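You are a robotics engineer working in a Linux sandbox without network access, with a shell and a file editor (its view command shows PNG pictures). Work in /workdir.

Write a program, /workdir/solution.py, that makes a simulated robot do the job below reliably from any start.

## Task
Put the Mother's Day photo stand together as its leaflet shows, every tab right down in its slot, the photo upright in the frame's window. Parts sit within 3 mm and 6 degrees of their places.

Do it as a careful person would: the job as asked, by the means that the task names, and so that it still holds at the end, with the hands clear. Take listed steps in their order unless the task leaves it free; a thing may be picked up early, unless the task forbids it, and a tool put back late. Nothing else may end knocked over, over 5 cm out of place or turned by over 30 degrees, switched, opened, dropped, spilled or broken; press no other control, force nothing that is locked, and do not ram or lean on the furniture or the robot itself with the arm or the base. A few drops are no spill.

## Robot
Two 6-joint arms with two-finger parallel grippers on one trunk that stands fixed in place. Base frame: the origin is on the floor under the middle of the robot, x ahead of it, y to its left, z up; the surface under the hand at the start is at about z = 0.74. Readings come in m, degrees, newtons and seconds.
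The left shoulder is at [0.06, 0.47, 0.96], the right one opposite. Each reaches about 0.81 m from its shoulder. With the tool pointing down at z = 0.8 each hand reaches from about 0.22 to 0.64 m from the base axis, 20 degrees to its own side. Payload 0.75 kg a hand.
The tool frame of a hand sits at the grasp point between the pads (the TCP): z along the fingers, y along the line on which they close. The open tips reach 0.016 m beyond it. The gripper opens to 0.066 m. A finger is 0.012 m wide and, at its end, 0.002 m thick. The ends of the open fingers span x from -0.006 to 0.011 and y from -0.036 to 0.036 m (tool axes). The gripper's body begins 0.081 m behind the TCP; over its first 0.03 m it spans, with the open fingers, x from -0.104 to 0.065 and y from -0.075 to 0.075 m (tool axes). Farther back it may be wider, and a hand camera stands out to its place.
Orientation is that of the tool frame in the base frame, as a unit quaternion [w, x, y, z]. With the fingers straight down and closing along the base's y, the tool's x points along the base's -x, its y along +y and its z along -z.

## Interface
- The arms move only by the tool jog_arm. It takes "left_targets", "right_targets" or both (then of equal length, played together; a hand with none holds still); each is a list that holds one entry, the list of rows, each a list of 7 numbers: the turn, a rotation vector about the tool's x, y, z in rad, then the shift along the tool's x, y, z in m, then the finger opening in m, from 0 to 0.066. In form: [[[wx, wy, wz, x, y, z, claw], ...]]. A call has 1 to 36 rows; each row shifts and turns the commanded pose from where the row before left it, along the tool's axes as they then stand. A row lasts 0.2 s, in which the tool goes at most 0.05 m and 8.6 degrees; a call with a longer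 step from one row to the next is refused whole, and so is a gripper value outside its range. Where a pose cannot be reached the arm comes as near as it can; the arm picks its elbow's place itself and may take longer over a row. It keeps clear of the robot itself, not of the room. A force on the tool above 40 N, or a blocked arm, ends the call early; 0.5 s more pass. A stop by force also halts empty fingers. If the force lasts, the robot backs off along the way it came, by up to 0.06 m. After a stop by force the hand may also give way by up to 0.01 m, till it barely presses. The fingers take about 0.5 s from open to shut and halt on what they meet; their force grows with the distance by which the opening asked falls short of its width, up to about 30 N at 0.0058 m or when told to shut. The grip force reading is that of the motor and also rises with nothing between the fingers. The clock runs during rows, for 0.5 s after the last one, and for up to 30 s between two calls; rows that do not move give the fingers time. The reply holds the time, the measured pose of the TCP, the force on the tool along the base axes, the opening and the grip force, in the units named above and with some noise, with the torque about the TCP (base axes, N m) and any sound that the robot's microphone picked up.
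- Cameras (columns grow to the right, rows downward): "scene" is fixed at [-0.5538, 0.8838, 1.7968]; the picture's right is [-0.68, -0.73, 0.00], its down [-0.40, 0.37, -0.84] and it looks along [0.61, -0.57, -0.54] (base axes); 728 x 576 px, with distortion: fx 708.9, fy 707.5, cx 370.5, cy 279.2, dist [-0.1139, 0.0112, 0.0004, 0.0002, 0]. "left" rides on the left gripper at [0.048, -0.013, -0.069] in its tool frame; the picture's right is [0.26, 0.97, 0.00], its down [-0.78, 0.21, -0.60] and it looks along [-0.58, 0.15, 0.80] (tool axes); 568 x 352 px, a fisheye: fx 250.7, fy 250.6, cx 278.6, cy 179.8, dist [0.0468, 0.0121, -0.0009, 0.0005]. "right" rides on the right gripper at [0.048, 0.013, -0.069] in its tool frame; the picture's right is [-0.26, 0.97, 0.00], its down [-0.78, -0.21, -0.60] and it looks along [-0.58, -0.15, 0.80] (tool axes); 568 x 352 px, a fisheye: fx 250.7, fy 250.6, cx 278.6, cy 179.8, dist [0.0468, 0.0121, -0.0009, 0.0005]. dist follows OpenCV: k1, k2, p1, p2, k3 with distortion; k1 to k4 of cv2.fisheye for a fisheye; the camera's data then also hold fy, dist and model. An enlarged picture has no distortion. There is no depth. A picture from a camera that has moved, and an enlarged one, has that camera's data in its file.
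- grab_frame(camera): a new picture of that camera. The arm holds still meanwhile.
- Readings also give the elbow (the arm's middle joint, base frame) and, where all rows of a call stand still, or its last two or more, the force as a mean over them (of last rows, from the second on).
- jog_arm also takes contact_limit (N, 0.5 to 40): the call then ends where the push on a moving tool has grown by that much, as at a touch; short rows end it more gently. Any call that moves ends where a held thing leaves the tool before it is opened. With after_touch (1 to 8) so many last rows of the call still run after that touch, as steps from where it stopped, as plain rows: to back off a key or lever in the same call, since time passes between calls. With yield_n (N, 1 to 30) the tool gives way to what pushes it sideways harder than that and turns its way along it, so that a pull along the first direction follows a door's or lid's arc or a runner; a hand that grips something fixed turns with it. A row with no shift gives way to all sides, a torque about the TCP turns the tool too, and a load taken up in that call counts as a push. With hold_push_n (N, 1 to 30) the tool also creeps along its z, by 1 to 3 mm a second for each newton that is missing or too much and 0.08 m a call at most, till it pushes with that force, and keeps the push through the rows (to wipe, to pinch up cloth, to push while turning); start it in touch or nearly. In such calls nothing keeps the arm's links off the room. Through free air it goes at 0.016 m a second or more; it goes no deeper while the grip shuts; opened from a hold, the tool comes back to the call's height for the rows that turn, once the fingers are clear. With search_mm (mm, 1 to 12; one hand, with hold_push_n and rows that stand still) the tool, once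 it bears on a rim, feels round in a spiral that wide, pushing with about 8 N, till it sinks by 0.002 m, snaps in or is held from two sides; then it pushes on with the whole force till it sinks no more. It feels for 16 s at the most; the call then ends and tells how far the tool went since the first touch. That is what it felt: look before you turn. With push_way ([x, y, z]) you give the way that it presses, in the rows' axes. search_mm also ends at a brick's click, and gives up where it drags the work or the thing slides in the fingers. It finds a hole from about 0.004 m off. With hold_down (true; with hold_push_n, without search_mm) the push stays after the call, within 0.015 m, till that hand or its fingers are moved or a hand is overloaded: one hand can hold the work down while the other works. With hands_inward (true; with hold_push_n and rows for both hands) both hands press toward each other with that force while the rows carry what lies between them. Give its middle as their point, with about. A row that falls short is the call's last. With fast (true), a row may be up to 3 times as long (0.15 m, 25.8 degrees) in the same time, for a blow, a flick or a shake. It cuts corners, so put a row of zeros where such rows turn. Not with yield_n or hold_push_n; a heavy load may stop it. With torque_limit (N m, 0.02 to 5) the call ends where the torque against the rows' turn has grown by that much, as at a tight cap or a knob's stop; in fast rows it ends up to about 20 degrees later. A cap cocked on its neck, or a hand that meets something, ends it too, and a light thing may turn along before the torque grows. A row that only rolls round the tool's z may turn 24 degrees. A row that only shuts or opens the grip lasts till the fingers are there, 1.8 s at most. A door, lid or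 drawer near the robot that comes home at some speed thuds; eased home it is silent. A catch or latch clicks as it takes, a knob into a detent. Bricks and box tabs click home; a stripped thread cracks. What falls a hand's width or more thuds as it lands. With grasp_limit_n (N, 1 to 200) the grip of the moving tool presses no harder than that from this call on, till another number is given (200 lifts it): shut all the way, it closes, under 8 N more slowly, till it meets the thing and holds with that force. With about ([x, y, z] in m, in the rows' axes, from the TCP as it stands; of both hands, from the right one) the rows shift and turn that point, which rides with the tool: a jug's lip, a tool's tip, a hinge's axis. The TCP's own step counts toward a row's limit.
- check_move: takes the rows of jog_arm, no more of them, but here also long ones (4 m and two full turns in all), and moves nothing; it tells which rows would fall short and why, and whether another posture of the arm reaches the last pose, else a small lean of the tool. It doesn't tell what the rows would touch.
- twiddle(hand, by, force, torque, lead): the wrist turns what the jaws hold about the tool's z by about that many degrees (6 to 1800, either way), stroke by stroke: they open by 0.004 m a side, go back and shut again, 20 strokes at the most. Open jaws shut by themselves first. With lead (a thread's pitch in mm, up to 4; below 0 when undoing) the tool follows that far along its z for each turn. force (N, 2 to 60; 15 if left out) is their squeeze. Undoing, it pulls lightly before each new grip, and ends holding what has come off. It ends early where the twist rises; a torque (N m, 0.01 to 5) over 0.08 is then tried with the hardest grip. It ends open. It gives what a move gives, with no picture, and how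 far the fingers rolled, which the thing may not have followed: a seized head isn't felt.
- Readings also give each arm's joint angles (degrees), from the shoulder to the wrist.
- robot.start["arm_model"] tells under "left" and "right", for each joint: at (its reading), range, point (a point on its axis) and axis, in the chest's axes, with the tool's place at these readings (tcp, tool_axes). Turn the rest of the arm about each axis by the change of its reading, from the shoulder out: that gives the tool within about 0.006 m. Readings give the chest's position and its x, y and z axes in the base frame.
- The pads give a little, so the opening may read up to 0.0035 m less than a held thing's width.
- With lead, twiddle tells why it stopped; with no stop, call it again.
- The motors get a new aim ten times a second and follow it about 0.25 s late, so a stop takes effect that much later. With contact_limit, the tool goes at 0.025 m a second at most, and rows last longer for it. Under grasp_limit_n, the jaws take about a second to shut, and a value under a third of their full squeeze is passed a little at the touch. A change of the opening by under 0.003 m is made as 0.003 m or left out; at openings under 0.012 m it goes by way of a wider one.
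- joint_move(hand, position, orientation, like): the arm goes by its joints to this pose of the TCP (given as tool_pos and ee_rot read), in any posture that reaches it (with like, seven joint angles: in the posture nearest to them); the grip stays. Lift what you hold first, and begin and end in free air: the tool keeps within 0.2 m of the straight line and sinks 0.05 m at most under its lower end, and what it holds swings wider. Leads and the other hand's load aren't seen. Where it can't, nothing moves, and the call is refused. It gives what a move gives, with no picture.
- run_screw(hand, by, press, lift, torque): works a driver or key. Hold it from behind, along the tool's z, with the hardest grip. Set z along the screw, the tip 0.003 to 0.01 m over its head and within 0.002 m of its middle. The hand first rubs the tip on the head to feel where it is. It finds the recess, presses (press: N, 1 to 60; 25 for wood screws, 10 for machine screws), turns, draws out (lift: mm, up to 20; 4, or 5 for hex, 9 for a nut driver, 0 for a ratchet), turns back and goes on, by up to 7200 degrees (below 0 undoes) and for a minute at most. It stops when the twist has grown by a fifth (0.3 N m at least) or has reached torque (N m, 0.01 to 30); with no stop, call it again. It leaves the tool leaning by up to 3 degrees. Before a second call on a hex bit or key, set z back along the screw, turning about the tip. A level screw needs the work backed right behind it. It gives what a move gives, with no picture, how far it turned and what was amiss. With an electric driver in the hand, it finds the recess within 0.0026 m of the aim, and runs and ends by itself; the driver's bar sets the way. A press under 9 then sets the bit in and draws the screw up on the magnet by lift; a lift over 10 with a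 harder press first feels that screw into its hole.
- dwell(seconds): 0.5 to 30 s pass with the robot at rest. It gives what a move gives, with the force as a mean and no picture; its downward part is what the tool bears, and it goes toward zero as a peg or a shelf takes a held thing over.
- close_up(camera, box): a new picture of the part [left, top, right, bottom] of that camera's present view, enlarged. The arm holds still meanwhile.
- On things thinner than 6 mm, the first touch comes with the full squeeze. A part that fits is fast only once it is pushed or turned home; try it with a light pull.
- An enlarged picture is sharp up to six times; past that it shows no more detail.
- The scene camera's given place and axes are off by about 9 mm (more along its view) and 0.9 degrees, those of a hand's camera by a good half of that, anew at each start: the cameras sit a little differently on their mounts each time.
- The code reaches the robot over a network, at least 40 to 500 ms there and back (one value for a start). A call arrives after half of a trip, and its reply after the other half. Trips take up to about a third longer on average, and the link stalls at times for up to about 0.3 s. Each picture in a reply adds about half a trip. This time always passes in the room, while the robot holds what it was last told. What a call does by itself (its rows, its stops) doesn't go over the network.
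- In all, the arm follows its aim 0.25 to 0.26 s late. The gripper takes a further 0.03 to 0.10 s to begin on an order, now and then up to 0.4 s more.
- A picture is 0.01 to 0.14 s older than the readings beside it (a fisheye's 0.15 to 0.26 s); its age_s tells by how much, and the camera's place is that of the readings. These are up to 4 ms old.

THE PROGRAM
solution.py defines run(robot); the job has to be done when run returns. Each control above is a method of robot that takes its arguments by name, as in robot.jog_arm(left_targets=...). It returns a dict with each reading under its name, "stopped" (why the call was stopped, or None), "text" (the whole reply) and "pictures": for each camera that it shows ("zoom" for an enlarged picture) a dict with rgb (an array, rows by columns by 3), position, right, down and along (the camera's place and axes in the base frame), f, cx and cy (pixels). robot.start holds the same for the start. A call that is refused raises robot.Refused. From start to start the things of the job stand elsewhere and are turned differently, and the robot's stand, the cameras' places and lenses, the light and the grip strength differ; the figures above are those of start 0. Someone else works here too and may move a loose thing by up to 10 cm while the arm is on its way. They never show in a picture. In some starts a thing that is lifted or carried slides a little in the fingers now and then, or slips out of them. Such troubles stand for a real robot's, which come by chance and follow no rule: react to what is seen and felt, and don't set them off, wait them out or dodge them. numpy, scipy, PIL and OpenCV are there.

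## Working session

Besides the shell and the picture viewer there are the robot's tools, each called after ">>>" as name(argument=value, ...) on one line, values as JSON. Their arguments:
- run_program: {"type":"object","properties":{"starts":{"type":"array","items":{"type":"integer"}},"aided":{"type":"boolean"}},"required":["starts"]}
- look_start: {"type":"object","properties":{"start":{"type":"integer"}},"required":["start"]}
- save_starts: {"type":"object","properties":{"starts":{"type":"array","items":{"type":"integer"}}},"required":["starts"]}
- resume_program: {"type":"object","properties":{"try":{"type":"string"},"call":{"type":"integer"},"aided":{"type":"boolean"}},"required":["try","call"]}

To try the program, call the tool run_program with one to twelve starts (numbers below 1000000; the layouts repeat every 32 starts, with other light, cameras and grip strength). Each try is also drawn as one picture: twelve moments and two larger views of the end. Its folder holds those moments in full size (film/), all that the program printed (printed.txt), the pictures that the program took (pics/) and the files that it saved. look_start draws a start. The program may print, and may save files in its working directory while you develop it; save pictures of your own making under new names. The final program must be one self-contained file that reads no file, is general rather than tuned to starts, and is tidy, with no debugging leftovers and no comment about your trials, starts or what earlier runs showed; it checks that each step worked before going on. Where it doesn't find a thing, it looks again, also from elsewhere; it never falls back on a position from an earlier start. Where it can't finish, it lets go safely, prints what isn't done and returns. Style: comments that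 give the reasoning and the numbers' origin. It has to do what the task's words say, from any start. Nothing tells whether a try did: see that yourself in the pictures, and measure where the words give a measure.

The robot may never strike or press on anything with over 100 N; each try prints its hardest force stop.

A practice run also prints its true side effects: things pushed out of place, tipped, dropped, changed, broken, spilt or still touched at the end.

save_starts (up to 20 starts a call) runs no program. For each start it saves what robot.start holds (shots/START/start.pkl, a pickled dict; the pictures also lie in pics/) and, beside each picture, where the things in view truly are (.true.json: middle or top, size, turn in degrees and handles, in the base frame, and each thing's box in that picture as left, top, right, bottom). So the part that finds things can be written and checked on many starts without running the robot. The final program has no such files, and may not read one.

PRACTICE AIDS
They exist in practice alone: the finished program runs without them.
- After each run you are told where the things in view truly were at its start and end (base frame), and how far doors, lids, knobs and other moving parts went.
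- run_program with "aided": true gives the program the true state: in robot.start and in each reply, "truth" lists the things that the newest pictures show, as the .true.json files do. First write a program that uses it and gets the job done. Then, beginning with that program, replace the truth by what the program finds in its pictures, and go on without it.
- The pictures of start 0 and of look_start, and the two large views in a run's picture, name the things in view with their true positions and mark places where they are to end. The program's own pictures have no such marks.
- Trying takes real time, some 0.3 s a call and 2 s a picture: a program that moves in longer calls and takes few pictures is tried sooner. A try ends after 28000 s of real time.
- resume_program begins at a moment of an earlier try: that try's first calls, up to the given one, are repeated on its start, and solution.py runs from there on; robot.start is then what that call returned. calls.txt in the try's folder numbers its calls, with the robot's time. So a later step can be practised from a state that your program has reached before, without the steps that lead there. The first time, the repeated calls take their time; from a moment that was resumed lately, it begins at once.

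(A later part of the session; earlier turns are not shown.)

```bash
cd /workdir && cat src/p3_vision.py
```

```text
# ---------------------------------------------------------------- vision

def tone(rgb):
    """Brightness and two hue ratios as logarithms, so that exposure and colour cast only add to them."""
    red, green, blue = np.moveaxis(np.log(np.asarray(rgb, np.float32) + 10), -1, 0)
    return np.stack([(red + green + blue) / 3, red - green, blue - green], -1)


TONES = tone(list(COLOURS.values()))


def mismatch(tones, paint):
    """How unlike the paint the tones are, as a sum of squared deviations. Shade changes brightness much
    and hue little."""
    slack = 0.045 + 0.13 * np.abs(TONES[paint]) + 0.04 * (TONES[paint][..., :1] < 4.3)
    slack[..., 0] = 0.6
    return (((tones - TONES[paint]) / slack) ** 2).sum(-1)


class Picture:
    """An image with its lens."""

    def __init__(self, data):
        self.rgb = np.asarray(data['rgb'], np.float32)
        self.focal = np.array([data['f'], data.get('fy', data['f'])])
        self.centre = np.array([data['cx'], data['cy']])
        self.size = np.array(self.rgb.shape[1::-1])
        self.model = data.get('model')
        self.tint = np.zeros(3, np.float32)
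        # The lens as a table from the angle off the axis to the radius in the image.
        self.angles = np.linspace(0, 1.5 if self.model != 'radial' else 0.9, 3000)
        self.radii = self.angles if self.model == 'fisheye' else np.tan(self.angles)
        if self.model:
            terms = data['dist'][:4 if self.model == 'fisheye' else 2]
            self.radii = self.radii * np.polyval([*terms[::-1], 1], self.radii ** 2)

    def project(self, points):
        off = norm(points[..., :2]) + 1e-12
        radius = np.interp(np.arctan2(off, points[..., 2]), self.angles, self.radii, right=50)
        return points[..., :2] * (radius / off)[..., None] * self.focal + self.centre

    def rays(self, pixels):
        flat = (pixels - self.centre) / self.focal
        angle = np.interp(norm(flat), self.radii, self.angles)[..., None]
        return np.concatenate([unit(flat) * np.sin(angle), np.cos(angle)], -1)

    def shows(self, pixels, border=3):
        inside = ((pixels > border) & (pixels < self.size - 1 - border)).all(-1)
        if self.model == 'fisheye':  # black outside a circle of about 280 px
            inside &= norm(pixels - self.centre) < 278 - border
        return inside

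    def box_round(self, points):
        """The square for a close-up of the points, or None if they don't show. A sixth of the width is the
        smallest that still adds detail."""
        pixels = self.project(points)
        pixels = pixels[self.shows(pixels)]
        if not len(pixels):
            return None
        half = np.clip(np.ptp(pixels, axis=0).max() / 2 + 8, self.size[0] / 12, 110)
        middle = ((pixels.min(0) + pixels.max(0)) / 2).clip(half, self.size - half)
        return [int(value) for value in (*(middle - half), *(middle + half))]

    def sample(self, pixels):
        return cv2.remap(self.rgb, pixels.astype(np.float32), None, cv2.INTER_CUBIC,
                         borderMode=cv2.BORDER_REPLICATE).clip(0, 255)

    def grid(self, step):
        return np.stack(np.meshgrid(*[np.arange(step // 2, n, step) for n in self.size]), -1).astype(float)


class View:
    """Pictures from one camera pose, and the robot's own parts as they stood then."""

    def __init__(self, pictures, at, robot_parts=()):
        self.pictures, self.pose, self.robot_parts = pictures, at, list(robot_parts)

    def moved(self, by):
        return View(self.pictures, by @ self.pose,
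                    [Body(body.name, body.shape, by @ body.pose) for body in self.robot_parts])

    def cast(self, picture, pixels, bodies):
        return cast(list(bodies) + self.robot_parts, self.pose[:3, 3],
                    picture.rays(pixels.reshape(-1, 2)) @ self.pose[:3, :3].T)

    def balance(self, bodies):
        """Takes each picture's exposure and colour cast from the large, known surfaces."""
        for picture in self.pictures:
            pixels = picture.grid(16)
            paint = self.cast(picture, pixels, bodies)[1]
            known = np.isin(paint, [PAINT['mat'], PAINT['table']]) & picture.shows(pixels).ravel()
            if known.sum() > 30:
                picture.tint = np.median((tone(picture.sample(pixels)).reshape(-1, 3) - TONES[paint])[known], 0)
            else:
                picture.tint = self.pictures[0].tint


class Edges:
    """The edge points of some bodies that a picture should show, and how well the picture matches each of
    them at every offset across its edge."""

    def __init__(self, view, picture, targets, others, reach, spacing):
        self.view, self.picture, self.reach = view, picture, reach
        self.points, self.along, self.owner = self.outline(targets)
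        self.keep(picture.shows(self.pixels()), 'points', 'along', 'owner')
        self.start = self.pixels()
        ahead = picture.project(apply(inv(view.pose), self.points + self.along * 1e-4))
        self.across = unit(ahead - self.start)[:, ::-1] * (1, -1)
        self.paints = np.zeros((len(self.points), 2), int)
        self.score = np.zeros((len(self.points), 2 * reach + 1))
        self.offset = self.score.copy()
        if len(self.points):
            self.thin_out(spacing)
            self.keep_visible(list(targets) + [body for body in others if body not in targets])
        if len(self.points):
            self.match()

    def keep(self, which, *names):
        for name in names or ('points', 'along', 'owner', 'start', 'across', 'paints', 'score', 'offset'):
            setattr(self, name, getattr(self, name)[which])

    def pixels(self, moved=np.eye(4)):
        return self.picture.project(apply(inv(self.view.pose) @ moved, self.points))

    def outline(self, targets):
        """Silhouette edges, and creases that face the camera."""
        points, along, owner = [], [], []
        for index, body in enumerate(targets):
            at, way, one, two = body.shape.marks.transpose(1, 0, 2)
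            sight = apply(inv(body.pose), self.view.pose[:3, 3]) - at
            front = (one * sight).sum(1) > 0, (two * sight).sum(1) > 0
            shown = (front[0] != front[1]) | (front[0] & ((one * two).sum(1) < 0.6))
            points.append(apply(body.pose, at[shown]))
            along.append(way[shown] @ body.pose[:3, :3].T)
            owner += [index] * shown.sum()
        return np.vstack(points), np.vstack(along), np.array(owner, int)

    def thin_out(self, spacing):
        """One point for each stretch of an edge; edges that coincide in the picture count once."""
        steep = np.abs(self.across[:, 0]) > 0.707
        far = norm(self.points - self.view.pose[:3, 3])
        line = (np.cross(self.points, self.along) * np.sign(self.along @ (3.1, 1.7, 1))[:, None] / (0.5 * MM))
        cells = np.c_[np.where(steep, self.start[:, 1], self.start[:, 0]) // spacing, line.round(), steep]
        order = np.argsort(far)
        self.keep(order[np.unique(cells[order], axis=0, return_index=True)[1]])

    def keep_visible(self, bodies):
        """Looks just past each point on both sides: an edge shows where the two sides differ, nothing hides
        the point, and no other edge runs so close that the two blur into one."""
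        steps = np.array([-2.5, -0.6, 0.6, 2.5])[:, None, None]
        depth, paint, normal, _ = (found.reshape(4, len(self.points), *found.shape[1:]) for found in
                                   self.view.cast(self.picture, self.start + steps * self.across, bodies))
        far = norm(self.points - self.view.pose[:3, 3])
        slack = 0.7 * MM + 3 * far / self.picture.focal[0]
        bent = (normal[:-1] * normal[1:]).sum(-1) < 0.6
        differ = (paint[1] != paint[2]) | bent[1]
        exposed = (depth[1:3].min(0) > far - 3 * slack) & (np.abs(depth[1:3] - far).min(0) < slack)
        alone = (paint[0] == paint[1]) & (paint[2] == paint[3])
        self.paints = paint[1:3].T
        self.keep(differ & exposed & alone)

    def profiles(self):
        """The colours along a line across each edge, averaged over a few pixels along the edge."""
        offsets = np.arange(-self.reach - 3, self.reach + 4)
        line = self.start[:, None] + offsets[:, None] * self.across[:, None]
        ahead = self.across[:, None, ::-1] * (1, -1)
        rgb = np.mean([self.picture.sample(line + step * ahead) for step in (-2, -1, 0, 1, 2)], 0)
        return rgb, self.picture.shows(line[:, 3:-3], 2)

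    def match(self):
        rgb, shown = self.profiles()
        slope = norm(rgb[:, 3:-1] - rgb[:, 1:-3])
        contrast = norm(rgb[:, 4:-2] - rgb[:, 2:-4]) / (norm(rgb[:, 3:-3]) + 60)
        tones = tone((rgb[:, 1:] + rgb[:, :-1]) / 2) - self.picture.tint
        score = shown * contrast ** 2 / (contrast ** 2 + 0.05 ** 2)
        for side, paint in zip((tones[:, :-5], tones[:, 5:]), self.paints.T[..., None]):
            score *= np.where(paint > 0, 1 / (1 + (mismatch(side, paint) / 10) ** 2), 0.8)
        # Only the slope's peaks count; a parabola places them between the pixels.
        before, here, after = slope[:, :-2], slope[:, 1:-1], slope[:, 2:]
        self.score = score * ((here > before) & (here >= after))
        between = (after - before) / (2 * np.maximum(2 * here - before - after, 1e-9))
        self.offset = np.arange(-self.reach, self.reach + 1) + between.clip(-0.5, 0.5)

    def shifts(self, moved):
        return ((self.pixels(moved) - self.start) * self.across).sum(1)

    def slopes(self, frame, step):
        """How far each point has gone across its edge after a step in the frame, and the derivative of that."""
        moves = [frame @ motion(step + nudge) @ inv(frame) for nudge in np.r_[np.zeros((1, 6)), np.eye(6) * 1e-5]]
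        shifts = np.array([self.shifts(moved) for moved in moves])
        return shifts[0], (shifts[1:] - shifts[0]).T / 1e-5


class Fit:
    """Finds the rigid motion of some bodies that lays their edges on those in the views.

    The motion is sought as a step in `frame` with the covariance `prior`. Afterwards `moved` is that motion
    in the board's frame, `info` the inverse covariance that the pictures alone give the step, and `share`
    the part of the expected edge points that was found."""

    def __init__(self, views, targets, others, frame, prior, spacing=7):
        self.views, self.targets, self.others, self.frame = views, targets, others, frame
        self.spacing, self.prior = spacing, prior
        self.step, self.info = np.zeros(6), np.zeros((6, 6))
        self.share, self.count, self.found = 0.0, 0, 0.0
        for doubt, widths in ((1, (3, 2, 1.2)), (0, (1.5, 1, 0.7, 0.7))):
            self.gather(doubt)
            if self.count < 8:
                break
            if doubt:
                self.search()
            for width in widths:
                self.refine(width)

    @property
    def moved(self):
        return self.frame @ motion(self.step) @ inv(self.frame)

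    def gather(self, doubt):
        """Collects the edges at the present step, looking as far to their sides as the prior asks."""
        self.origin = self.step.copy()
        targets = [Body(body.name, body.shape, self.moved @ body.pose) for body in self.targets]
        others = [body for body in self.others if body not in self.targets]
        sigma = np.sqrt(np.diag(self.prior))
        self.edges = []
        for view in self.views:
            nearest = min(self.targets, key=lambda body: norm(body.pose[:3, 3] - view.pose[:3, 3]))
            far = max(norm(nearest.pose[:3, 3] - view.pose[:3, 3]), 0.08)
            lever = min(norm(apply(nearest.pose, nearest.shape.corners) - self.frame[:3, 3]).max() / far, 1)
            angle = 2.5 * np.hypot(sigma[:3].max() * lever, sigma[3:].max() / min(far, 0.2))
            for picture in view.pictures:
                reach = int(min(4 + doubt * angle * picture.focal[0], 70))
                self.edges.append(Edges(view, picture, targets, others, reach, self.spacing))
        self.edges = [edges for edges in self.edges if len(edges.points)]
        self.count = sum(len(edges.points) for edges in self.edges)

    def slopes(self, edges):
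        """The edges were gathered at the step `origin`; this is how they lie at the present one."""
        return edges.slopes(self.frame @ motion(self.origin), step_of(inv(motion(self.origin)) @ motion(self.step)))

    def search(self):
        """Draws steps from the prior, keeps those that match best and draws again round them, ever closer.
        This gets past neighbouring edges, at which a mere descent would stop."""
        random = np.random.default_rng(0)
        stride = self.count // 350 + 1
        slopes = [self.slopes(edges)[1][::stride] for edges in self.edges]
        root = np.linalg.cholesky(self.prior)
        sway = np.vstack(slopes) @ root
        strength, axes = np.linalg.eigh(sway.T @ sway / len(sway))
        draws = random.normal(size=(2500, 6))
        draws[0] = 0
        for width in np.geomspace(max(np.sqrt(strength.sum()) / 3.5, 1.5), 1.2, 7):
            total = 0
            for edges, slope in zip(self.edges, slopes):
                gaps = np.subtract.outer(*[np.arange(edges.score.shape[1])] * 2)
                near = np.exp(-gaps ** 2 * 2 / width ** 2)
                table = np.pad((edges.score[::stride] ** 4 @ near) ** 0.25, ((0, 0), (1, 1)))
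                index = (draws @ (slope @ root).T + edges.reach + 1.5).clip(0, table.shape[1] - 1).astype(int)
                total = total + table[np.arange(len(slope)), index].sum(1)
            best = draws[np.argsort((draws ** 2).sum(1) * 0.004 - total / len(sway))[:30]]
            scatter = np.minimum(0.5 * width / np.sqrt(strength + 1e-9), 0.5)
            draws = np.r_[best, best.repeat(25, 0) + random.normal(size=(750, 6)) * scatter @ axes.T]
        self.step = root @ best[0]

    def refine(self, width):
        """One Gauss-Newton step toward the nearest good edge of each point."""
        info, pull, self.found = np.zeros((6, 6)), np.zeros(6), 0.0
        for edges in self.edges:
            shifts, slope = self.slopes(edges)
            misses = edges.offset - shifts[:, None]
            scale = max(edges.picture.focal[0] / 500, 1)  # the shapes are no finer in a close-up
            weights = edges.score / (1 + (misses / (width * scale)) ** 2) ** 2
            pick = np.arange(len(shifts)), weights.argmax(1)
            edges.miss, edges.weight = misses[pick], weights[pick]
            edges.hit = (np.abs(edges.miss) < 1.2 * scale) & (edges.score[pick] > 0.15)
            # Neighbouring points err alike, so each counts as good to a pixel only.
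            info += slope.T * edges.weight @ slope / scale ** 2
            pull += slope.T @ (edges.weight * edges.miss) / scale ** 2
            self.found += edges.hit.sum()
        stiffness = np.linalg.inv(self.prior)
        self.step = self.step + np.linalg.solve(info + stiffness, pull - stiffness @ self.step)
        self.info, self.share = info, self.found / self.count


class Evidence:
    """For each pixel of a picture, how much better each paint explains it than the known bodies do."""

    def __init__(self, view, picture, bodies):
        self.view, self.picture, self.maps = view, picture, {}
        pixels = picture.grid(4)
        depth, paint = (found.reshape(pixels.shape[:2]) for found in view.cast(picture, pixels, bodies)[:2])
        self.depth = np.where(picture.shows(pixels), depth, 0)
        self.tones = tone(cv2.GaussianBlur(picture.rgb, None, 0.6)) - picture.tint
        self.known = np.full(self.tones.shape[:2], 99, np.float32)
        for index in np.unique(paint):  # near a border, the paint of either side will do
            near = cv2.resize(cv2.dilate(np.uint8(paint == index), np.ones((3, 3))), tuple(picture.size)) > 0
            self.known[near] = np.minimum(self.known[near], mismatch(self.tones[near], index) if index else -1)

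    def odds(self, paint):
        """Logarithmic, and bounded both ways, so that no few pixels decide."""
        if paint not in self.maps:
            likely = np.exp(-mismatch(self.tones, paint) / 2) + 0.02
            self.maps[paint] = np.log(likely / (np.exp(-self.known / 2) + 0.02)) * (self.known >= 0) * bool(paint)
        return self.maps[paint]

    def score(self, shape, poses):
        """The mean odds over the shape's skin, for each of its poses."""
        points, normals, paints = (column[::len(column) // 130 + 1] for column in shape.skin)
        seen = inv(self.view.pose) @ poses
        turns = seen[:, :3, :3].transpose(0, 2, 1)
        points = points @ turns + seen[:, None, :3, 3]
        far = norm(points)
        column, row = (self.picture.project(points) + 0.5).clip(0, self.picture.size - 4).astype(int).transpose(2, 0, 1)
        weight = -((normals @ turns * points).sum(-1) / far).clip(None, 0)
        weight *= far < self.depth[row // 4, column // 4] * 1.03
        return sum((self.odds(paint)[row[:, paints == paint], column[:, paints == paint]]
                    * weight[:, paints == paint]).sum(1) for paint in set(paints)) * 4 / len(paints)


def lattice(xs, ys, z, yaws):
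    """Level poses at all pairings of these places (mm) and turns (degrees)."""
    turns = np.array([pose(rot(Z * yaw * DEG)) for yaw in yaws])
    return (np.array([spot(x, y, z) for x in xs for y in ys])[:, None] @ turns).reshape(-1, 4, 4)


def level_spread(degrees, mm):
    """The covariance of a step for something that stays flat on the table."""
    return spread(np.array([0.01, 0.01, degrees]), np.array([mm, mm, 0.01]))


def climb(score, poses, about, doubt):
    """Keeps the best of some poses, scatters new ones round them by turns about a point, and so on, ever closer."""
    random = np.random.default_rng(0)
    for shrink in np.geomspace(1, 0.15, 8):
        best = poses[np.argsort(-score(poses))[:12]]
        steps = random.normal(size=(len(best) * 25, 6)) * np.sqrt(np.diag(doubt)) * shrink
        poses = np.r_[best, best.repeat(25, 0) @ shift(about) @ motions(steps) @ shift(-about)]
    return poses[score(poses).argmax()]


def find_board(view, parts):
    """The scene camera's view as it stands in the board's frame, or None. The board is found by its colours
    first, and then by its edges."""
    bodies = BOARD + [part for part in parts if part.known]
    poses = lattice(range(320, 650, 15), range(-255, 260, 15), 0, range(-24, 25, 6))
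    for _ in range(3):  # each round knows the colour cast better
        evidence = Evidence(view, view.pictures[0], [Body('table', ROOM[0].shape, shift(X * 0.5))])
        guess = poses[sum(evidence.score(body.shape, poses @ body.pose) for body in bodies
                          if body.name in ('base', 'mat', 'frame')).argmax()]
        seen = view.moved(inv(guess))
        seen.balance(bodies + ROOM)
        fit = Fit([seen], bodies, ROOM, spot(0, 0, MAT_TOP), spread(np.array([1, 1, 3]), 12), spacing=4)
        if fit.share > 0.6:
            return seen.moved(inv(fit.moved))
    return None


def lock_on(view, bodies, doubt):
    """Roughly places a view whose pose is in too much doubt to go by edges: it lays the patches of colour that the
    bodies should show on those in the picture."""
    picture = view.pictures[0]
    pixels = picture.grid(4)
    depth, paint, _, owner = view.cast(picture, pixels, bodies)
    free = picture.shows(pixels) & (owner < len(bodies)).reshape(pixels.shape[:2])
    tones = tone(picture.sample(pixels)) - picture.tint
    liking = np.array([1 / (1 + mismatch(tones, index) / 3) for index in range(len(TONES))])
    liking = (liking - 0.4) * free
    chosen = np.concatenate([some[::len(some) // 150 + 1] for some in
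                             (np.flatnonzero(paint == index) for index in range(1, len(TONES)))])
    points = picture.rays(pixels.reshape(-1, 2)[chosen]) * depth[chosen, None]

    def score(poses):
        seen = picture.project(points @ poses[:, :3, :3].transpose(0, 2, 1) + poses[:, None, :3, 3])
        column, row = (seen.clip(0, picture.size - 1) // 4).astype(int).transpose(2, 0, 1)
        return liking[paint[chosen], row, column].sum(1) / (free[row, column].sum(1) + 50)

    guesses = motions(np.random.default_rng(0).multivariate_normal(np.zeros(6), doubt, 2000))
    best = climb(score, guesses, np.median(points, 0), spread(2, 7))
    return view.moved(view.pose @ inv(best) @ inv(view.pose))


def buried(points):
    """How far the points lie under the mat's or the table's top."""
    over_mat = ((points > BOARD[0].low + 3 * MM) & (points < BOARD[0].high - 3 * MM))[..., :2].all(-1)
    return (np.where(over_mat, MAT_TOP, TABLE_TOP) * MM - points[..., 2]).clip(0)


def sightings(kind, evidence, bodies, places):
    """Poses in which a part of this kind shows, each with a merit. Its main colour is sought over the places
    first; where that shows, the whole part is turned and shifted till its colours and then its edges fit."""
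    points, _, paints = kind.shape.skin
    main = np.bincount(paints).argmax()
    heart = points[paints == main].mean(0)
    blob = Shape(slab(0, 0, 12, 12, (2, 14), list(COLOURS)[main]), pitch=4)
    warmth = np.array([seen.score(blob, places) for seen in evidence])
    total, found = warmth.sum(0), []
    turns = np.r_[motions(np.c_[Rotation.random(500, random_state=0).as_rotvec(), np.zeros((500, 3))]),
                  [pose(rot(Z * yaw * DEG) @ rest[:3, :3]) for rest in kind.rests for yaw in range(0, 360, 4)]]
    while total.max() > 0 and len(found) < 6:
        index = total.argmax()
        place = places[index, :3, 3] + Z * 0.011
        total[norm(places[:, :2, 3] - place[:2]) < 0.025] = 0
        best = [evidence[i] for i in np.argsort([norm(seen.view.pose[:3, 3] - place) for seen in evidence])
                if warmth[i, index]][:7]

        def score(poses):
            corners = kind.shape.corners[::3] @ poses[:, :3, :3].transpose(0, 2, 1) + poses[:, None, :3, 3]
            return (sum(seen.score(kind.shape, poses) for seen in best) / (len(best) + 1)
                    - (buried(corners).max(1) / 0.015) ** 2)

        at = shift(place - heart)
        for doubt in spread(15, 6), spread(8, 3):  # a thin stem tells the turn only once the place is right
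            at = climb(score, np.r_[[at], shift(apply(at, heart)) @ turns @ shift(-heart)], heart, doubt)
        for doubt in spread(6, 2), spread(3, 1):
            fit = Fit([seen.view for seen in best], [Body('part', kind.shape, at)], bodies, at @ shift(heart), doubt, 3)
            at = fit.moved @ at
        found.append(((fit.found / (fit.count + 20) - 0.45) * max(score(at[None])[0], 0), at))
        note('  sighting', list(COLOURS)[main], apply(at, kind.middle) / MM, len(best), fit.share, fit.count, score(at[None])[0])  #D
    return found


def find_leaflet(views, bodies):
    """The leaflet as an obstacle. It is sought all along the strip behind the mat; if its edges aren't found,
    it is taken to fill all of that."""
    fits = [Fit(views, [Body('leaflet', LEAFLET, at)], bodies, at, level_spread(5, 18), spacing=5)
            for at in lattice([185], range(-125, 126, 50), TABLE_TOP, (-6, 6))]
    fit = max(fits, key=lambda fit: fit.share)
    places = [fit.moved @ fit.frame] if fit.share > 0.6 else [spot(135, y, TABLE_TOP) for y in (-120, 120)]
    return [Body('leaflet', LEAFLET, at) for at in places]
```

```bash
cd /workdir && cat src/p4_arm.py src/p5_plan.py
```

```text
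# ---------------------------------------------------------------- arms
# Link lengths in m, fitted to the joint and tool readings. All joints at zero stretch the arm upward.

UPPER_ARM, FOREARM, WRIST = np.array([0.05955, 0, 0.3]), 0.3, 0.19974
JOINT_AXES = np.array([Z, Y, Y, Z, Y, Z])
JOINT_PLACES = np.array([0 * Z, 0 * Z, UPPER_ARM, FOREARM * Z, 0 * Z, 0 * Z])
# Some degrees inside the joints' ranges, and off the straight elbow and wrist, where the posture could flip.
LOWEST, HIGHEST = np.array([[-110, -70, 28, -170, 10, -171], [110, 68, 165, 170, 121, 171]]) * DEG
GRAIN = np.repeat([0.01 * DEG, 0.1 * MM], 3)  # the robot rounds each row to this


def rings(*sections):
    return Solid([(x, y, z) for z, xs, ys in sections for x in xs for y in ys], 'unknown')


# The robot's own parts in mm, from the task's figures and from each hand's pictures of the other.
FINGER_END = Shape(rings((16, (-2.5, 7.5), (0, 2)), (-29, (-15.5, 20.5), (2.5, 20))), pitch=1.5, margin=0.5)
FINGER_ROOT = Shape(rings((-29, (-15.5, 20.5), (2.5, 20)), (-44, (-27, 32), (3, 26)), (-81, (-27, 32), (0, 26))),
                    pitch=4, margin=3)
PALM = Shape(block((-33, 38), (-75, 75), (-115, -81), 'unknown'), block((-40, 40), (-48, 48), (-215, -115), 'unknown'),
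             rings((-135, (-104, -30), (-23, 23)), (-81, (-104, -30), (-23, 23)), (-165, (-50, -30), (-23, 23))),
             block((35, 65), (-30, 30), (-108, -79), 'unknown'), pitch=6, margin=5)
FORE_LINK = Shape(lathe([(38, -20), (42, 320)], 'unknown', 6), pitch=14, margin=8)
UPPER_LINK = Shape(rings((0, (-35, 35), (-40, 40)), (320, (-25, 80), (-40, 40))), pitch=20, margin=8)
DECK = Shape(block((-250, 177), (-610, 610), (700, 835), 'unknown'), pitch=500, margin=15)


def joint_frames(joints):
    links = [pose(rot(axis * angle), place) for axis, place, angle in zip(JOINT_AXES, JOINT_PLACES, joints)]
    return list(itertools.accumulate(links, np.matmul))


def forward(joints):
    """The tool's pose as seen from the shoulder."""
    return joint_frames(joints)[-1] @ shift(Z * WRIST)


def jacobian(joints, frame):
    """The step, in the frame, that a turn of each joint makes."""
    return np.array([adjoint(inv(frame) @ link)[:, :3] @ axis
                     for link, axis in zip(joint_frames(joints), JOINT_AXES)]).T


def inverse(tools):
    """The joints for any number of tool poses; not a number where the wrist is out of reach."""
    wrist = tools[..., :3, 3] - tools[..., :3, 2] * WRIST
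    upper, bend, far = norm(UPPER_ARM), np.arctan2(UPPER_ARM[0], UPPER_ARM[2]), norm(wrist)
    far = np.where((far < upper + FOREARM) & (far > 0.1), far, np.nan)
    waist = np.arctan2(wrist[..., 1], wrist[..., 0])
    shoulder = (np.arctan2(norm(wrist[..., :2]), wrist[..., 2]) - bend
                - np.arccos((upper ** 2 + far ** 2 - FOREARM ** 2) / (2 * upper * far)))
    elbow = np.arccos((far ** 2 - upper ** 2 - FOREARM ** 2) / (2 * upper * FOREARM)) + bend
    outward, pitch = unit(wrist * (1, 1, 0)), (shoulder + elbow)[..., None]
    forearm = np.stack([outward * np.cos(pitch) - Z * np.sin(pitch), np.cross(Z, outward),
                        outward * np.sin(pitch) + Z * np.cos(pitch)], -2)
    rest = forearm @ tools[..., :3, :3]
    return np.stack([waist, shoulder, elbow, np.arctan2(rest[..., 1, 2], rest[..., 0, 2]),
                     np.arccos(rest[..., 2, 2].clip(-1, 1)), np.arctan2(rest[..., 2, 1], -rest[..., 2, 0])], -1)


def leeway(joints):
    """How far the joints are from their nearest limit; below zero where they can't be taken."""
    return np.nan_to_num(np.minimum(joints - LOWEST, HIGHEST - joints).min(-1), nan=-1)


def camera_pose(picture):
    axes = np.c_[picture['right'], picture['down'], picture['along']]
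    return pose(Rotation.from_matrix(axes).as_matrix(), picture['position'])


class Calibration:
    """Where an arm truly is, given its joint readings.

    Each joint reads some degrees off, and the shoulder and the camera sit some mm from their places. These 18
    errors are fitted to all the poses in which the hand's camera has found itself over the board."""

    DOUBT = np.r_[np.array([2, 1.5, 1.5, 3, 3, 3]) * DEG, [0.5 * DEG] * 3, [5 * MM] * 3,
                  [0.4 * DEG] * 3, np.array([25, 25, 4]) * MM]
    SCATTER = spread(0.08, 0.4)  # what the 18 errors leave unexplained

    def __init__(self, shoulder, lens):
        self.given = shoulder, lens
        self.sights = []
        self.cover = np.diag(self.DOUBT ** 2)
        self.take(np.zeros(18))

    def take(self, errors):
        self.errors, self.offsets = errors, errors[:6]
        self.lens, self.shoulder = self.given[1] @ motion(errors[6:12]), self.given[0] @ motion(errors[12:])

    def tool(self, joints):
        return self.shoulder @ forward(joints + self.offsets)

    def camera(self, joints):
        return self.tool(joints) @ self.lens

    def joints(self, tools):
        return inverse(inv(self.shoulder) @ tools) - self.offsets

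    def slopes(self, joints):
        camera = forward(joints + self.offsets) @ self.lens
        return np.c_[jacobian(joints + self.offsets, camera), np.eye(6), adjoint(inv(camera))]

    def doubt(self, joints):
        """The covariance of the camera's pose."""
        slopes = self.slopes(joints)
        return slopes @ self.cover @ slopes.T + self.SCATTER

    def learn(self, joints, camera, info):
        self.sights.append((joints, camera, np.linalg.solve(np.eye(6) + info @ self.SCATTER, info)))
        for wary in (False, True, True):
            stiffness, pull = np.diag(self.DOUBT ** -2), -self.errors / self.DOUBT ** 2
            for joints, camera, weight in self.sights:
                miss, slopes = step_of(inv(self.camera(joints)) @ camera), self.slopes(joints)
                weighted = slopes.T @ weight / (1 + wary * miss @ weight @ miss / 15)
                stiffness, pull = stiffness + weighted @ slopes, pull + weighted @ miss
            self.cover = np.linalg.inv(stiffness)
            self.take(self.errors + self.cover @ pull)


class Drive:
    """Leads an arm's joints to wanted readings.

    Friction leaves each joint short of its command, the shoulder by some 3 degrees when it lifts. So each
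    command is set ahead by the lag expected for the way the joint is going. A Kalman filter learns these lags
    from every free move, along with the commanded pose itself, which the robot doesn't tell."""

    def __init__(self, robot, side):
        self.robot, self.side = robot, side
        self.place = np.array([0.06, 0.47 if side == 'left' else -0.47, 0.96])
        self.read(robot.start)
        self.command, self.opening, self.ways = forward(self.joints), 0.066, np.zeros(6)
        # Each joint's friction, the sag of shoulder and elbow, and what the present posture adds to both.
        self.lags = np.r_[0.28, 1.35, 0.55, 0.15, 0.22, 0.2, 1.7, 0.45, np.zeros(12)] * DEG
        self.cover = np.diag(np.r_[[0.6 * DEG] * 3, [5 * MM] * 3, self.lags / 5 + 0.03 * DEG] ** 2)
        self.forget_posture()

    def forget_posture(self):
        self.lags[8:] = self.cover[14:] = self.cover[:, 14:] = 0
        self.cover[14:, 14:] = np.diag(np.tile([0.08, 0.2, 0.2, 0.1, 0.1, 0.15], 2) * DEG) ** 2

    def read(self, reply):
        """The joints read to 0.1 degree only, a mm at the tool; the tool's own reading makes them finer."""
        self.reply, self.width = reply, reply[self.side + '_width']
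        self.force = np.array(reply[self.side + '_ft_force'])
        signs = (-1, 1, 1, -1, 1, -1) if self.side == 'left' else 1
        joints = np.delete(reply[self.side + '_joint angles'], 2) * signs * DEG
        tool = forward(joints)[:3, 3]
        miss = reply[self.side + '_tool_pos'] - self.place - tool
        self.joints = joints + np.linalg.pinv(jacobian(joints, shift(tool))[3:]) @ miss

    @staticmethod
    def lag_terms(joints, ways):
        """How much of each of the lags shows in each joint. Those of shoulder and elbow grow with their load."""
        elbow = np.sin(joints[1] + joints[2])
        shoulder = max(0.6 * np.sin(joints[1] + 0.2) + 0.45 * elbow, 0.1)
        loads = np.diag([1, shoulder, elbow, 1, 1, 1])
        return np.c_[-loads * ways, loads[:, 1:3], -np.diag(ways), np.eye(6)]

    def follow(self, path, scatter):
        """Takes the joints through these readings, a row for each. `scatter` is by how many degrees the lags vary
        after such a move; it is None if the move may end in a touch, and so teaches nothing."""
        aims, last = [], self.joints
        for joints in path:
            self.ways = (self.ways + (joints - last) / (0.04 * DEG)).clip(-1, 1)  # a hair's breadth turns nothing
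            aims.append(joints - self.lag_terms(joints, self.ways) @ self.lags)
            last = joints
        self.send([forward(aim) for aim in aims + aims[-1:]])
        if scatter:
            self.learn(aims[-1], scatter * DEG)

    def send(self, commands, **options):
        rows = []
        for command in commands:
            start, step = self.command, step_of(inv(self.command) @ command)
            count = int(max(norm(step[:3]) / (8 * DEG), norm(step[3:]) / 0.047)) + 1  # a row's limits
            for i in range(count):
                row = (step_of(inv(self.command) @ start @ motion(step * (i + 1) / count)) / GRAIN).round() * GRAIN
                self.command = self.command @ motion(row)
                rows.append([*row.tolist(), self.opening])
        for first in range(0, len(rows), 36):
            self.read(self.robot.jog_arm(**{self.side + '_targets': [rows[first:first + 36]]}, **options))
            if self.reply['stopped']:  # the robot then takes the measured pose as the commanded one
                self.command = forward(self.joints)
                self.cover[:6, :6] += spread(0.5, 5)
                raise Trouble(f"the {self.side} arm stopped: {self.reply['stopped']}")

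    def learn(self, aim, scatter):
        to_joints = np.linalg.inv(jacobian(aim, np.eye(4)))
        terms = self.lag_terms(self.joints, self.ways)
        slopes = np.c_[to_joints, terms]
        noise = to_joints @ spread(0, 0.7) @ to_joints.T + np.eye(6) * scatter ** 2  # it never lands twice alike
        self.cover[:6, :6] += spread(0.005, 0.05)
        gain = self.cover @ slopes.T @ np.linalg.inv(slopes @ self.cover @ slopes.T + noise)
        change = gain @ (self.joints - aim - terms @ self.lags).clip(-2 * DEG, 2 * DEG)
        self.cover -= gain @ slopes @ self.cover
        self.command, self.lags = motion(change[:6]) @ self.command, self.lags + change[6:]

    def relax(self):
        """Takes off any push: each joint's command goes to the middle of its friction."""
        self.ways = np.zeros(6)
        self.follow([self.joints], None)

    def set_fingers(self, opening, **options):
        self.opening = float(min(opening, 0.066))
        self.send([self.command] * 4, **options)


class Arm:
    """One arm: its drive, its calibration, its shape, and the part that it holds."""

    def __init__(self, robot, side, board):
        self.robot, self.side, self.drive = robot, side, Drive(robot, side)
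        tool = shift(self.drive.place) @ forward(self.drive.joints)
        self.true = Calibration(inv(board) @ shift(self.drive.place),
                                inv(tool) @ camera_pose(robot.start['pictures'][side]))
        self.held, self.hold = None, None  # the part, and its pose in the tool's frame

    @property
    def joints(self):
        return self.drive.joints

    @property
    def tool(self):
        return self.true.tool(self.joints)

    def bodies(self, joints=None, opening=None):
        joints = self.joints if joints is None else joints
        frames = [self.true.shoulder @ frame for frame in joint_frames(joints + self.true.offsets)]
        return hand_bodies(frames[5] @ shift(Z * WRIST), self.drive.width if opening is None else opening) + [
            Body('forearm', FORE_LINK, frames[2]), Body('upper arm', UPPER_LINK, frames[1])]

    def loaded(self, joints):
        """The same with the part in the fingers."""
        load = [Body('load', self.held.shape, self.true.tool(joints) @ self.hold)] if self.held else []
        return self.bodies(joints) + load

    def reach(self, tools):
        joints = self.true.joints(tools)
        if np.any(leeway(joints) < -4 * DEG):
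            raise Trouble(f'the {self.side} arm does not reach there')
        return joints

    def line(self, *tools, step=0.006):
        """The joints, row by row, along straight lines through these poses of the tool."""
        stages, last = [], self.tool
        for tool in tools:
            move = step_of(inv(last) @ tool)
            count = int(max(norm(move[3:]), norm(move[:3]) * 0.15) / step) + 1
            stages += [last @ motion(move * (i + 1) / count) for i in range(count)]
            stages += stages[-1:] * 2 * (tool is not tools[-1])  # the arm is late; don't cut the corner
            last = tool
        return self.reach(np.array(stages))

    def glide(self, *tools, step=0.006, touching=False):
        self.drive.follow(self.line(*tools, step=step), None if touching else 0.08)

    def caution(self, joints):
        """How far to keep off things: the arm trails its path, and its calibration may be off."""
        return min(0.012 + 2 * np.sqrt(np.trace(self.true.doubt(joints)[3:, 3:])), 0.05)

    def travel(self, stops):
        """Runs the joints from each of these postures to the next, easing off and in."""
        path = []
        for start, end in zip(stops, stops[1:]):
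            count = int(sweep(start, end) / 0.03) + 3
            path += [start + (end - start) * (1 - np.cos(np.pi * (i + 1) / count)) / 2 for i in range(count)]
        self.drive.forget_posture()
        self.drive.follow(path, 0.35)


def hand_bodies(tool, opening):
    fingers = [tool @ pose(np.diag([side, side, 1]), (FINGERTIP[0] * (1 - side), side * opening / 2, 0))
               for side in (1, -1)]
    return [Body('finger', shape, at) for shape in (FINGER_END, FINGER_ROOT) for at in fingers] + [
        Body('palm', PALM, tool)]


def sweep(start, end):
    """Roughly the longest way that any point of the arm goes between two postures."""
    return norm((end - start) * (0.7, 0.7, 0.5, 0.25, 0.3, 0.2))


def route(arm, goal, obstacles):
    """Postures between which the joints can run straight. If the direct way is blocked, the arm is raised and
    drawn in at either end, by more and more, and at last by steps at random."""
    ends, caution = (arm.joints, goal), arm.caution(goal)
    gaps = [clearance(arm.loaded(end), obstacles, caution) - 2 * MM for end in ends]

    def clear(start, end):
        count = int(sweep(start, end) / 0.012) + 2
        for joints in np.random.default_rng(0).permutation(np.linspace(start, end, count)):
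            # Less room will do close to an end that has less.
            need = min(caution, *[gap + sweep(joints, end) / 8 for gap, end in zip(gaps, ends)])
            if clearance(arm.loaded(joints), obstacles, need) < need:
                return False
        return True

    random = np.random.default_rng(0)
    lifts = [(0, -up, fold, 0, 0, 0) for up, fold in ((8, 0), (12, 12), (18, 0), (25, 20), (35, 5), (45, 45), (60, 35))]
    steps = np.r_[lifts, random.normal((0, -8, 6, 0, 0, 0), (12, 10, 14, 25, 20, 25), (150, 6))
                  * random.uniform(0.2, 1.5, (150, 1))] * DEG
    ways = [[ends[0]]], [[goal]]
    if clear(*ends):
        return list(ends)
    for (index, step), side in itertools.product(enumerate(steps), ways):
        way = side[random.integers(len(side)) if index >= len(lifts) else 0]
        joints = (way[-1] + step).clip(LOWEST, HIGHEST)
        if clear(way[-1], joints):
            side.append(way + [joints])
            if clear(ways[0][-1][-1], ways[1][-1][-1]):
                return ways[0][-1] + ways[1][-1][::-1]
    return None


# ---------------------------------------------------------------- planning

class Station:
    """One end of a pick and put: the part's turn there, the fingers' opening, and the shift that takes the open
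    hand clear of everything."""

    def __init__(self, turn, opening, away):
        self.turn, self.opening, self.away = turn, opening, away


class Leg:
    """One pick and put."""

    def __init__(self, arm, grip, socket, start, end):
        self.arm, self.grip, self.socket, self.start, self.end = arm, grip, socket, start, end


class Plan:
    """The cheapest way to bring a part home: directly, or by way of one or two stops at which it is gripped anew,
    since no one grip or arm serves for every pair of places.

    `costs` holds a cost for each place, turn of the part, grip and arm. At first it tells only of reach. The
    slower check for room is made just for the entries of the cheapest way, till that way holds good."""

    def __init__(self, part, stops, arms, obstacles, obstacles_at_pick=None):
        kind = part.kind
        self.kind, self.arms, self.sockets = kind, arms, [None, part.home, *stops]
        self.obstacles = [obstacles_at_pick or obstacles] + [obstacles] * (len(stops) + 1)
        self.places = np.array([part.pose] + [socket.pose(kind.carry) for socket in self.sockets[1:]])
        self.tools = (self.places[:, None] @ kind.turns)[:, :, None] @ np.array([grip.tool for grip in kind.grips])
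        self.costs = np.stack([self.reach_costs(arm) for arm in arms], -1)
        self.stations = {}
        # A further stop costs about as much as an awkward grip, and one in a slot twice that.
        self.tolls = np.array([0, 0] + [3 if stop.host else 1.5 for stop in stops])
        self.direct = obstacles_at_pick is None
        self.best = self.costs.min(1).reshape(len(self.places), -1)
        self.links = np.array([(self.best + row).min(1) for row in self.best])
        while True:
            self.cost, entries = self.cheapest()
            unchecked = [entry for entry in entries if entry not in self.stations]
            if not unchecked:
                break
            self.check(min(unchecked))
        self.legs = [Leg(arms[put[3]], kind.grips[put[2]], self.sockets[put[0]], self.stations[pick], self.stations[put])
                     for pick, put in zip(entries[::2], entries[1::2])]

    def reach_costs(self, arm):
        joints = arm.true.joints(np.array([self.tools, shift(Z * self.kind.rise) @ self.tools]))
        room = leeway(joints).min(0)
        outline = np.vstack([apply(body.pose, body.shape.corners) for body in hand_bodies(np.eye(4), 0.02)])
        lowest = (self.tools[..., 2, :3] @ outline.T).min(-1) + self.tools[..., 2, 3]
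        cost = (np.exp(-room.clip(0) / (5 * DEG)) + np.exp((30 * DEG - joints[0, ..., 2]) / (18 * DEG))
                + 10 * self.tools[..., 2, 1] ** 2 + np.array([grip.cost for grip in self.kind.grips]) / 2)
        return np.where((room > 0) & (lowest > TABLE_TOP * MM), cost, np.inf)

    def cheapest(self):
        first, last = self.links[0] + self.tolls, self.links[1] + self.tolls
        first[:2] = last[:2] = np.inf
        single, double = first + self.links[1], first[:, None] + self.links + last
        cost, stops = min((self.links[0, 1] if self.direct else np.inf, ()), (single.min(), (single.argmin(),)),
                          (double.min(), divmod(double.argmin(), len(first))))
        entries = []
        for ends in zip((0, *stops), (*stops, 1)) if np.isfinite(cost) else ():
            grip, arm = divmod(self.best[list(ends)].sum(0).argmin(), len(self.arms))
            entries += [(place, self.costs[place, :, grip, arm].argmin(), grip, arm) for place in ends]
        return cost, entries

    def check(self, entry):
        """Adds the cost of scant room, and chooses the opening that leaves the fingers most on both sides."""
        place, turn, grip, arm = entry
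        tool, width, obstacles = self.tools[entry[:3]], self.kind.grips[grip].width, self.obstacles[place]
        part = [Body('part', self.kind.shape, self.places[place] @ self.kind.turns[turn])]
        room, opening = -1, width
        if clearance(hand_bodies(tool, width + 3 * MM), part + obstacles, 0) >= 0:
            room, opening = max((clearance(hand_bodies(tool, opening), obstacles, (opening - width) / 2), opening)
                                for opening in np.minimum(width + np.array([4, 6, 9, 13, 18]) * MM, 0.066))

        def gap(by, most, bodies):
            joints = self.arms[arm].true.joints(shift(by) @ tool)
            return clearance(self.arms[arm].bodies(joints, opening), bodies, most) if leeway(joints) > 0 else -1

        for rise in np.arange(0, self.kind.rise, 0.012):
            room = gap(Z * rise, room, obstacles) if room > 0 else room
        # The open hand leaves half upward and half backward, in the plane between its fingers.
        for away in np.outer(np.arange(0.012, 0.16, 0.012), unit(Z - tool[:3, 1] * tool[2, 1] - tool[:3, 2])):
            free = gap(away, 0.012, part + obstacles) if room > 0 else room
            room = min(room, free)
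            if room <= 0 or (free >= 0.012 and norm(away) > 0.04):
                break
        self.stations[entry] = Station(self.kind.turns[turn], opening, away)
        self.costs[entry] += 2.5 * np.exp(-room / (1.5 * MM)) if room > 0 else np.inf
        self.best[place] = self.costs[place].min(0).ravel()
        self.links[place] = self.links[:, place] = (self.best + self.best[place]).min(1)


def viewpoints(arm, target, distances, heights, random, count=120):
    """Places from which the arm's camera can look at a point, each with the postures that do it. `heights` is
    the range of degrees above the level. The point is kept 24 degrees over the picture's middle, clear of the
    fingers."""
    height, round_about = random.uniform(*heights, count) * DEG, random.uniform(0, 2 * np.pi, count)
    rolls = random.uniform(0, 1, (count, 1)) + np.arange(0, 360, 20) * DEG
    angles = np.stack(np.broadcast_arrays(round_about[:, None], np.pi / 2 + height[:, None], rolls), -1)
    turns = Rotation.from_euler('ZYZ', angles.reshape(-1, 3)).as_matrix().reshape(count, -1, 3, 3)
    places = target - turns[:, 0, :, 2] * random.uniform(*distances, (count, 1))
    cameras = np.zeros(turns.shape[:2] + (4, 4)) + np.eye(4)
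    cameras[..., :3, :3], cameras[..., :3, 3] = turns @ rot(-24 * DEG * X), places[:, None]
    joints = arm.true.joints(cameras @ inv(arm.true.lens))
    usable = leeway(joints) > 4 * DEG
    return [(place, postures[good]) for place, postures, good in zip(places, joints, usable) if good.any()]


def in_sight(place, points, bodies):
    """Which of the points show from a place."""
    return cast(bodies, place, unit(points - place))[0] > norm(points - place) - 2 * MM


def stops_for(part, parts, obstacles):
    """Where a part can be left for a moment: in an empty slot that fits, or in the open on the mat."""
    spare = {STRUT: [('dress', 90), ('dress', -90)], LETTER_O: [('right', 0)], LETTER_M: [('right', 0)]}
    spare = [slot(parts[0], *place) for place in spare.get(part.kind, [])]
    stops = [stop for stop in spare if all(norm(other.pose[:2, 3] - stop.pose()[:2, 3]) > 0.01 for other in parts)]
    standing = [body for body in obstacles if body.high[2] > (MAT_TOP + 1) * MM]
    points = np.array(list(itertools.product(range(-160, -95, 15), range(-300, 301, 15), [MAT_TOP + 5]))) * MM
    room = np.min([body.shape.distance(apply(inv(body.pose), points)) for body in standing], 0)
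    for _ in range(3):
        index = (room.clip(0, 0.065) - np.abs(points[:, 1]) / 10).argmax()
        if room[index] > norm(part.shape.high - part.shape.low) / 2 + 5 * MM:
            for rest, yaw in itertools.product(part.kind.rests, range(0, 360, 360 if part.kind is HAT else 30)):
                lying = pose(rot(Z * yaw * DEG)) @ rest
                middle = apply(lying, part.kind.middle)
                stops.append(Socket(None, shift([*(points[index] - middle)[:2], MAT_TOP * MM]) @ lying))
        room[norm(points - points[index]) < 0.07] = -1
    return stops
```

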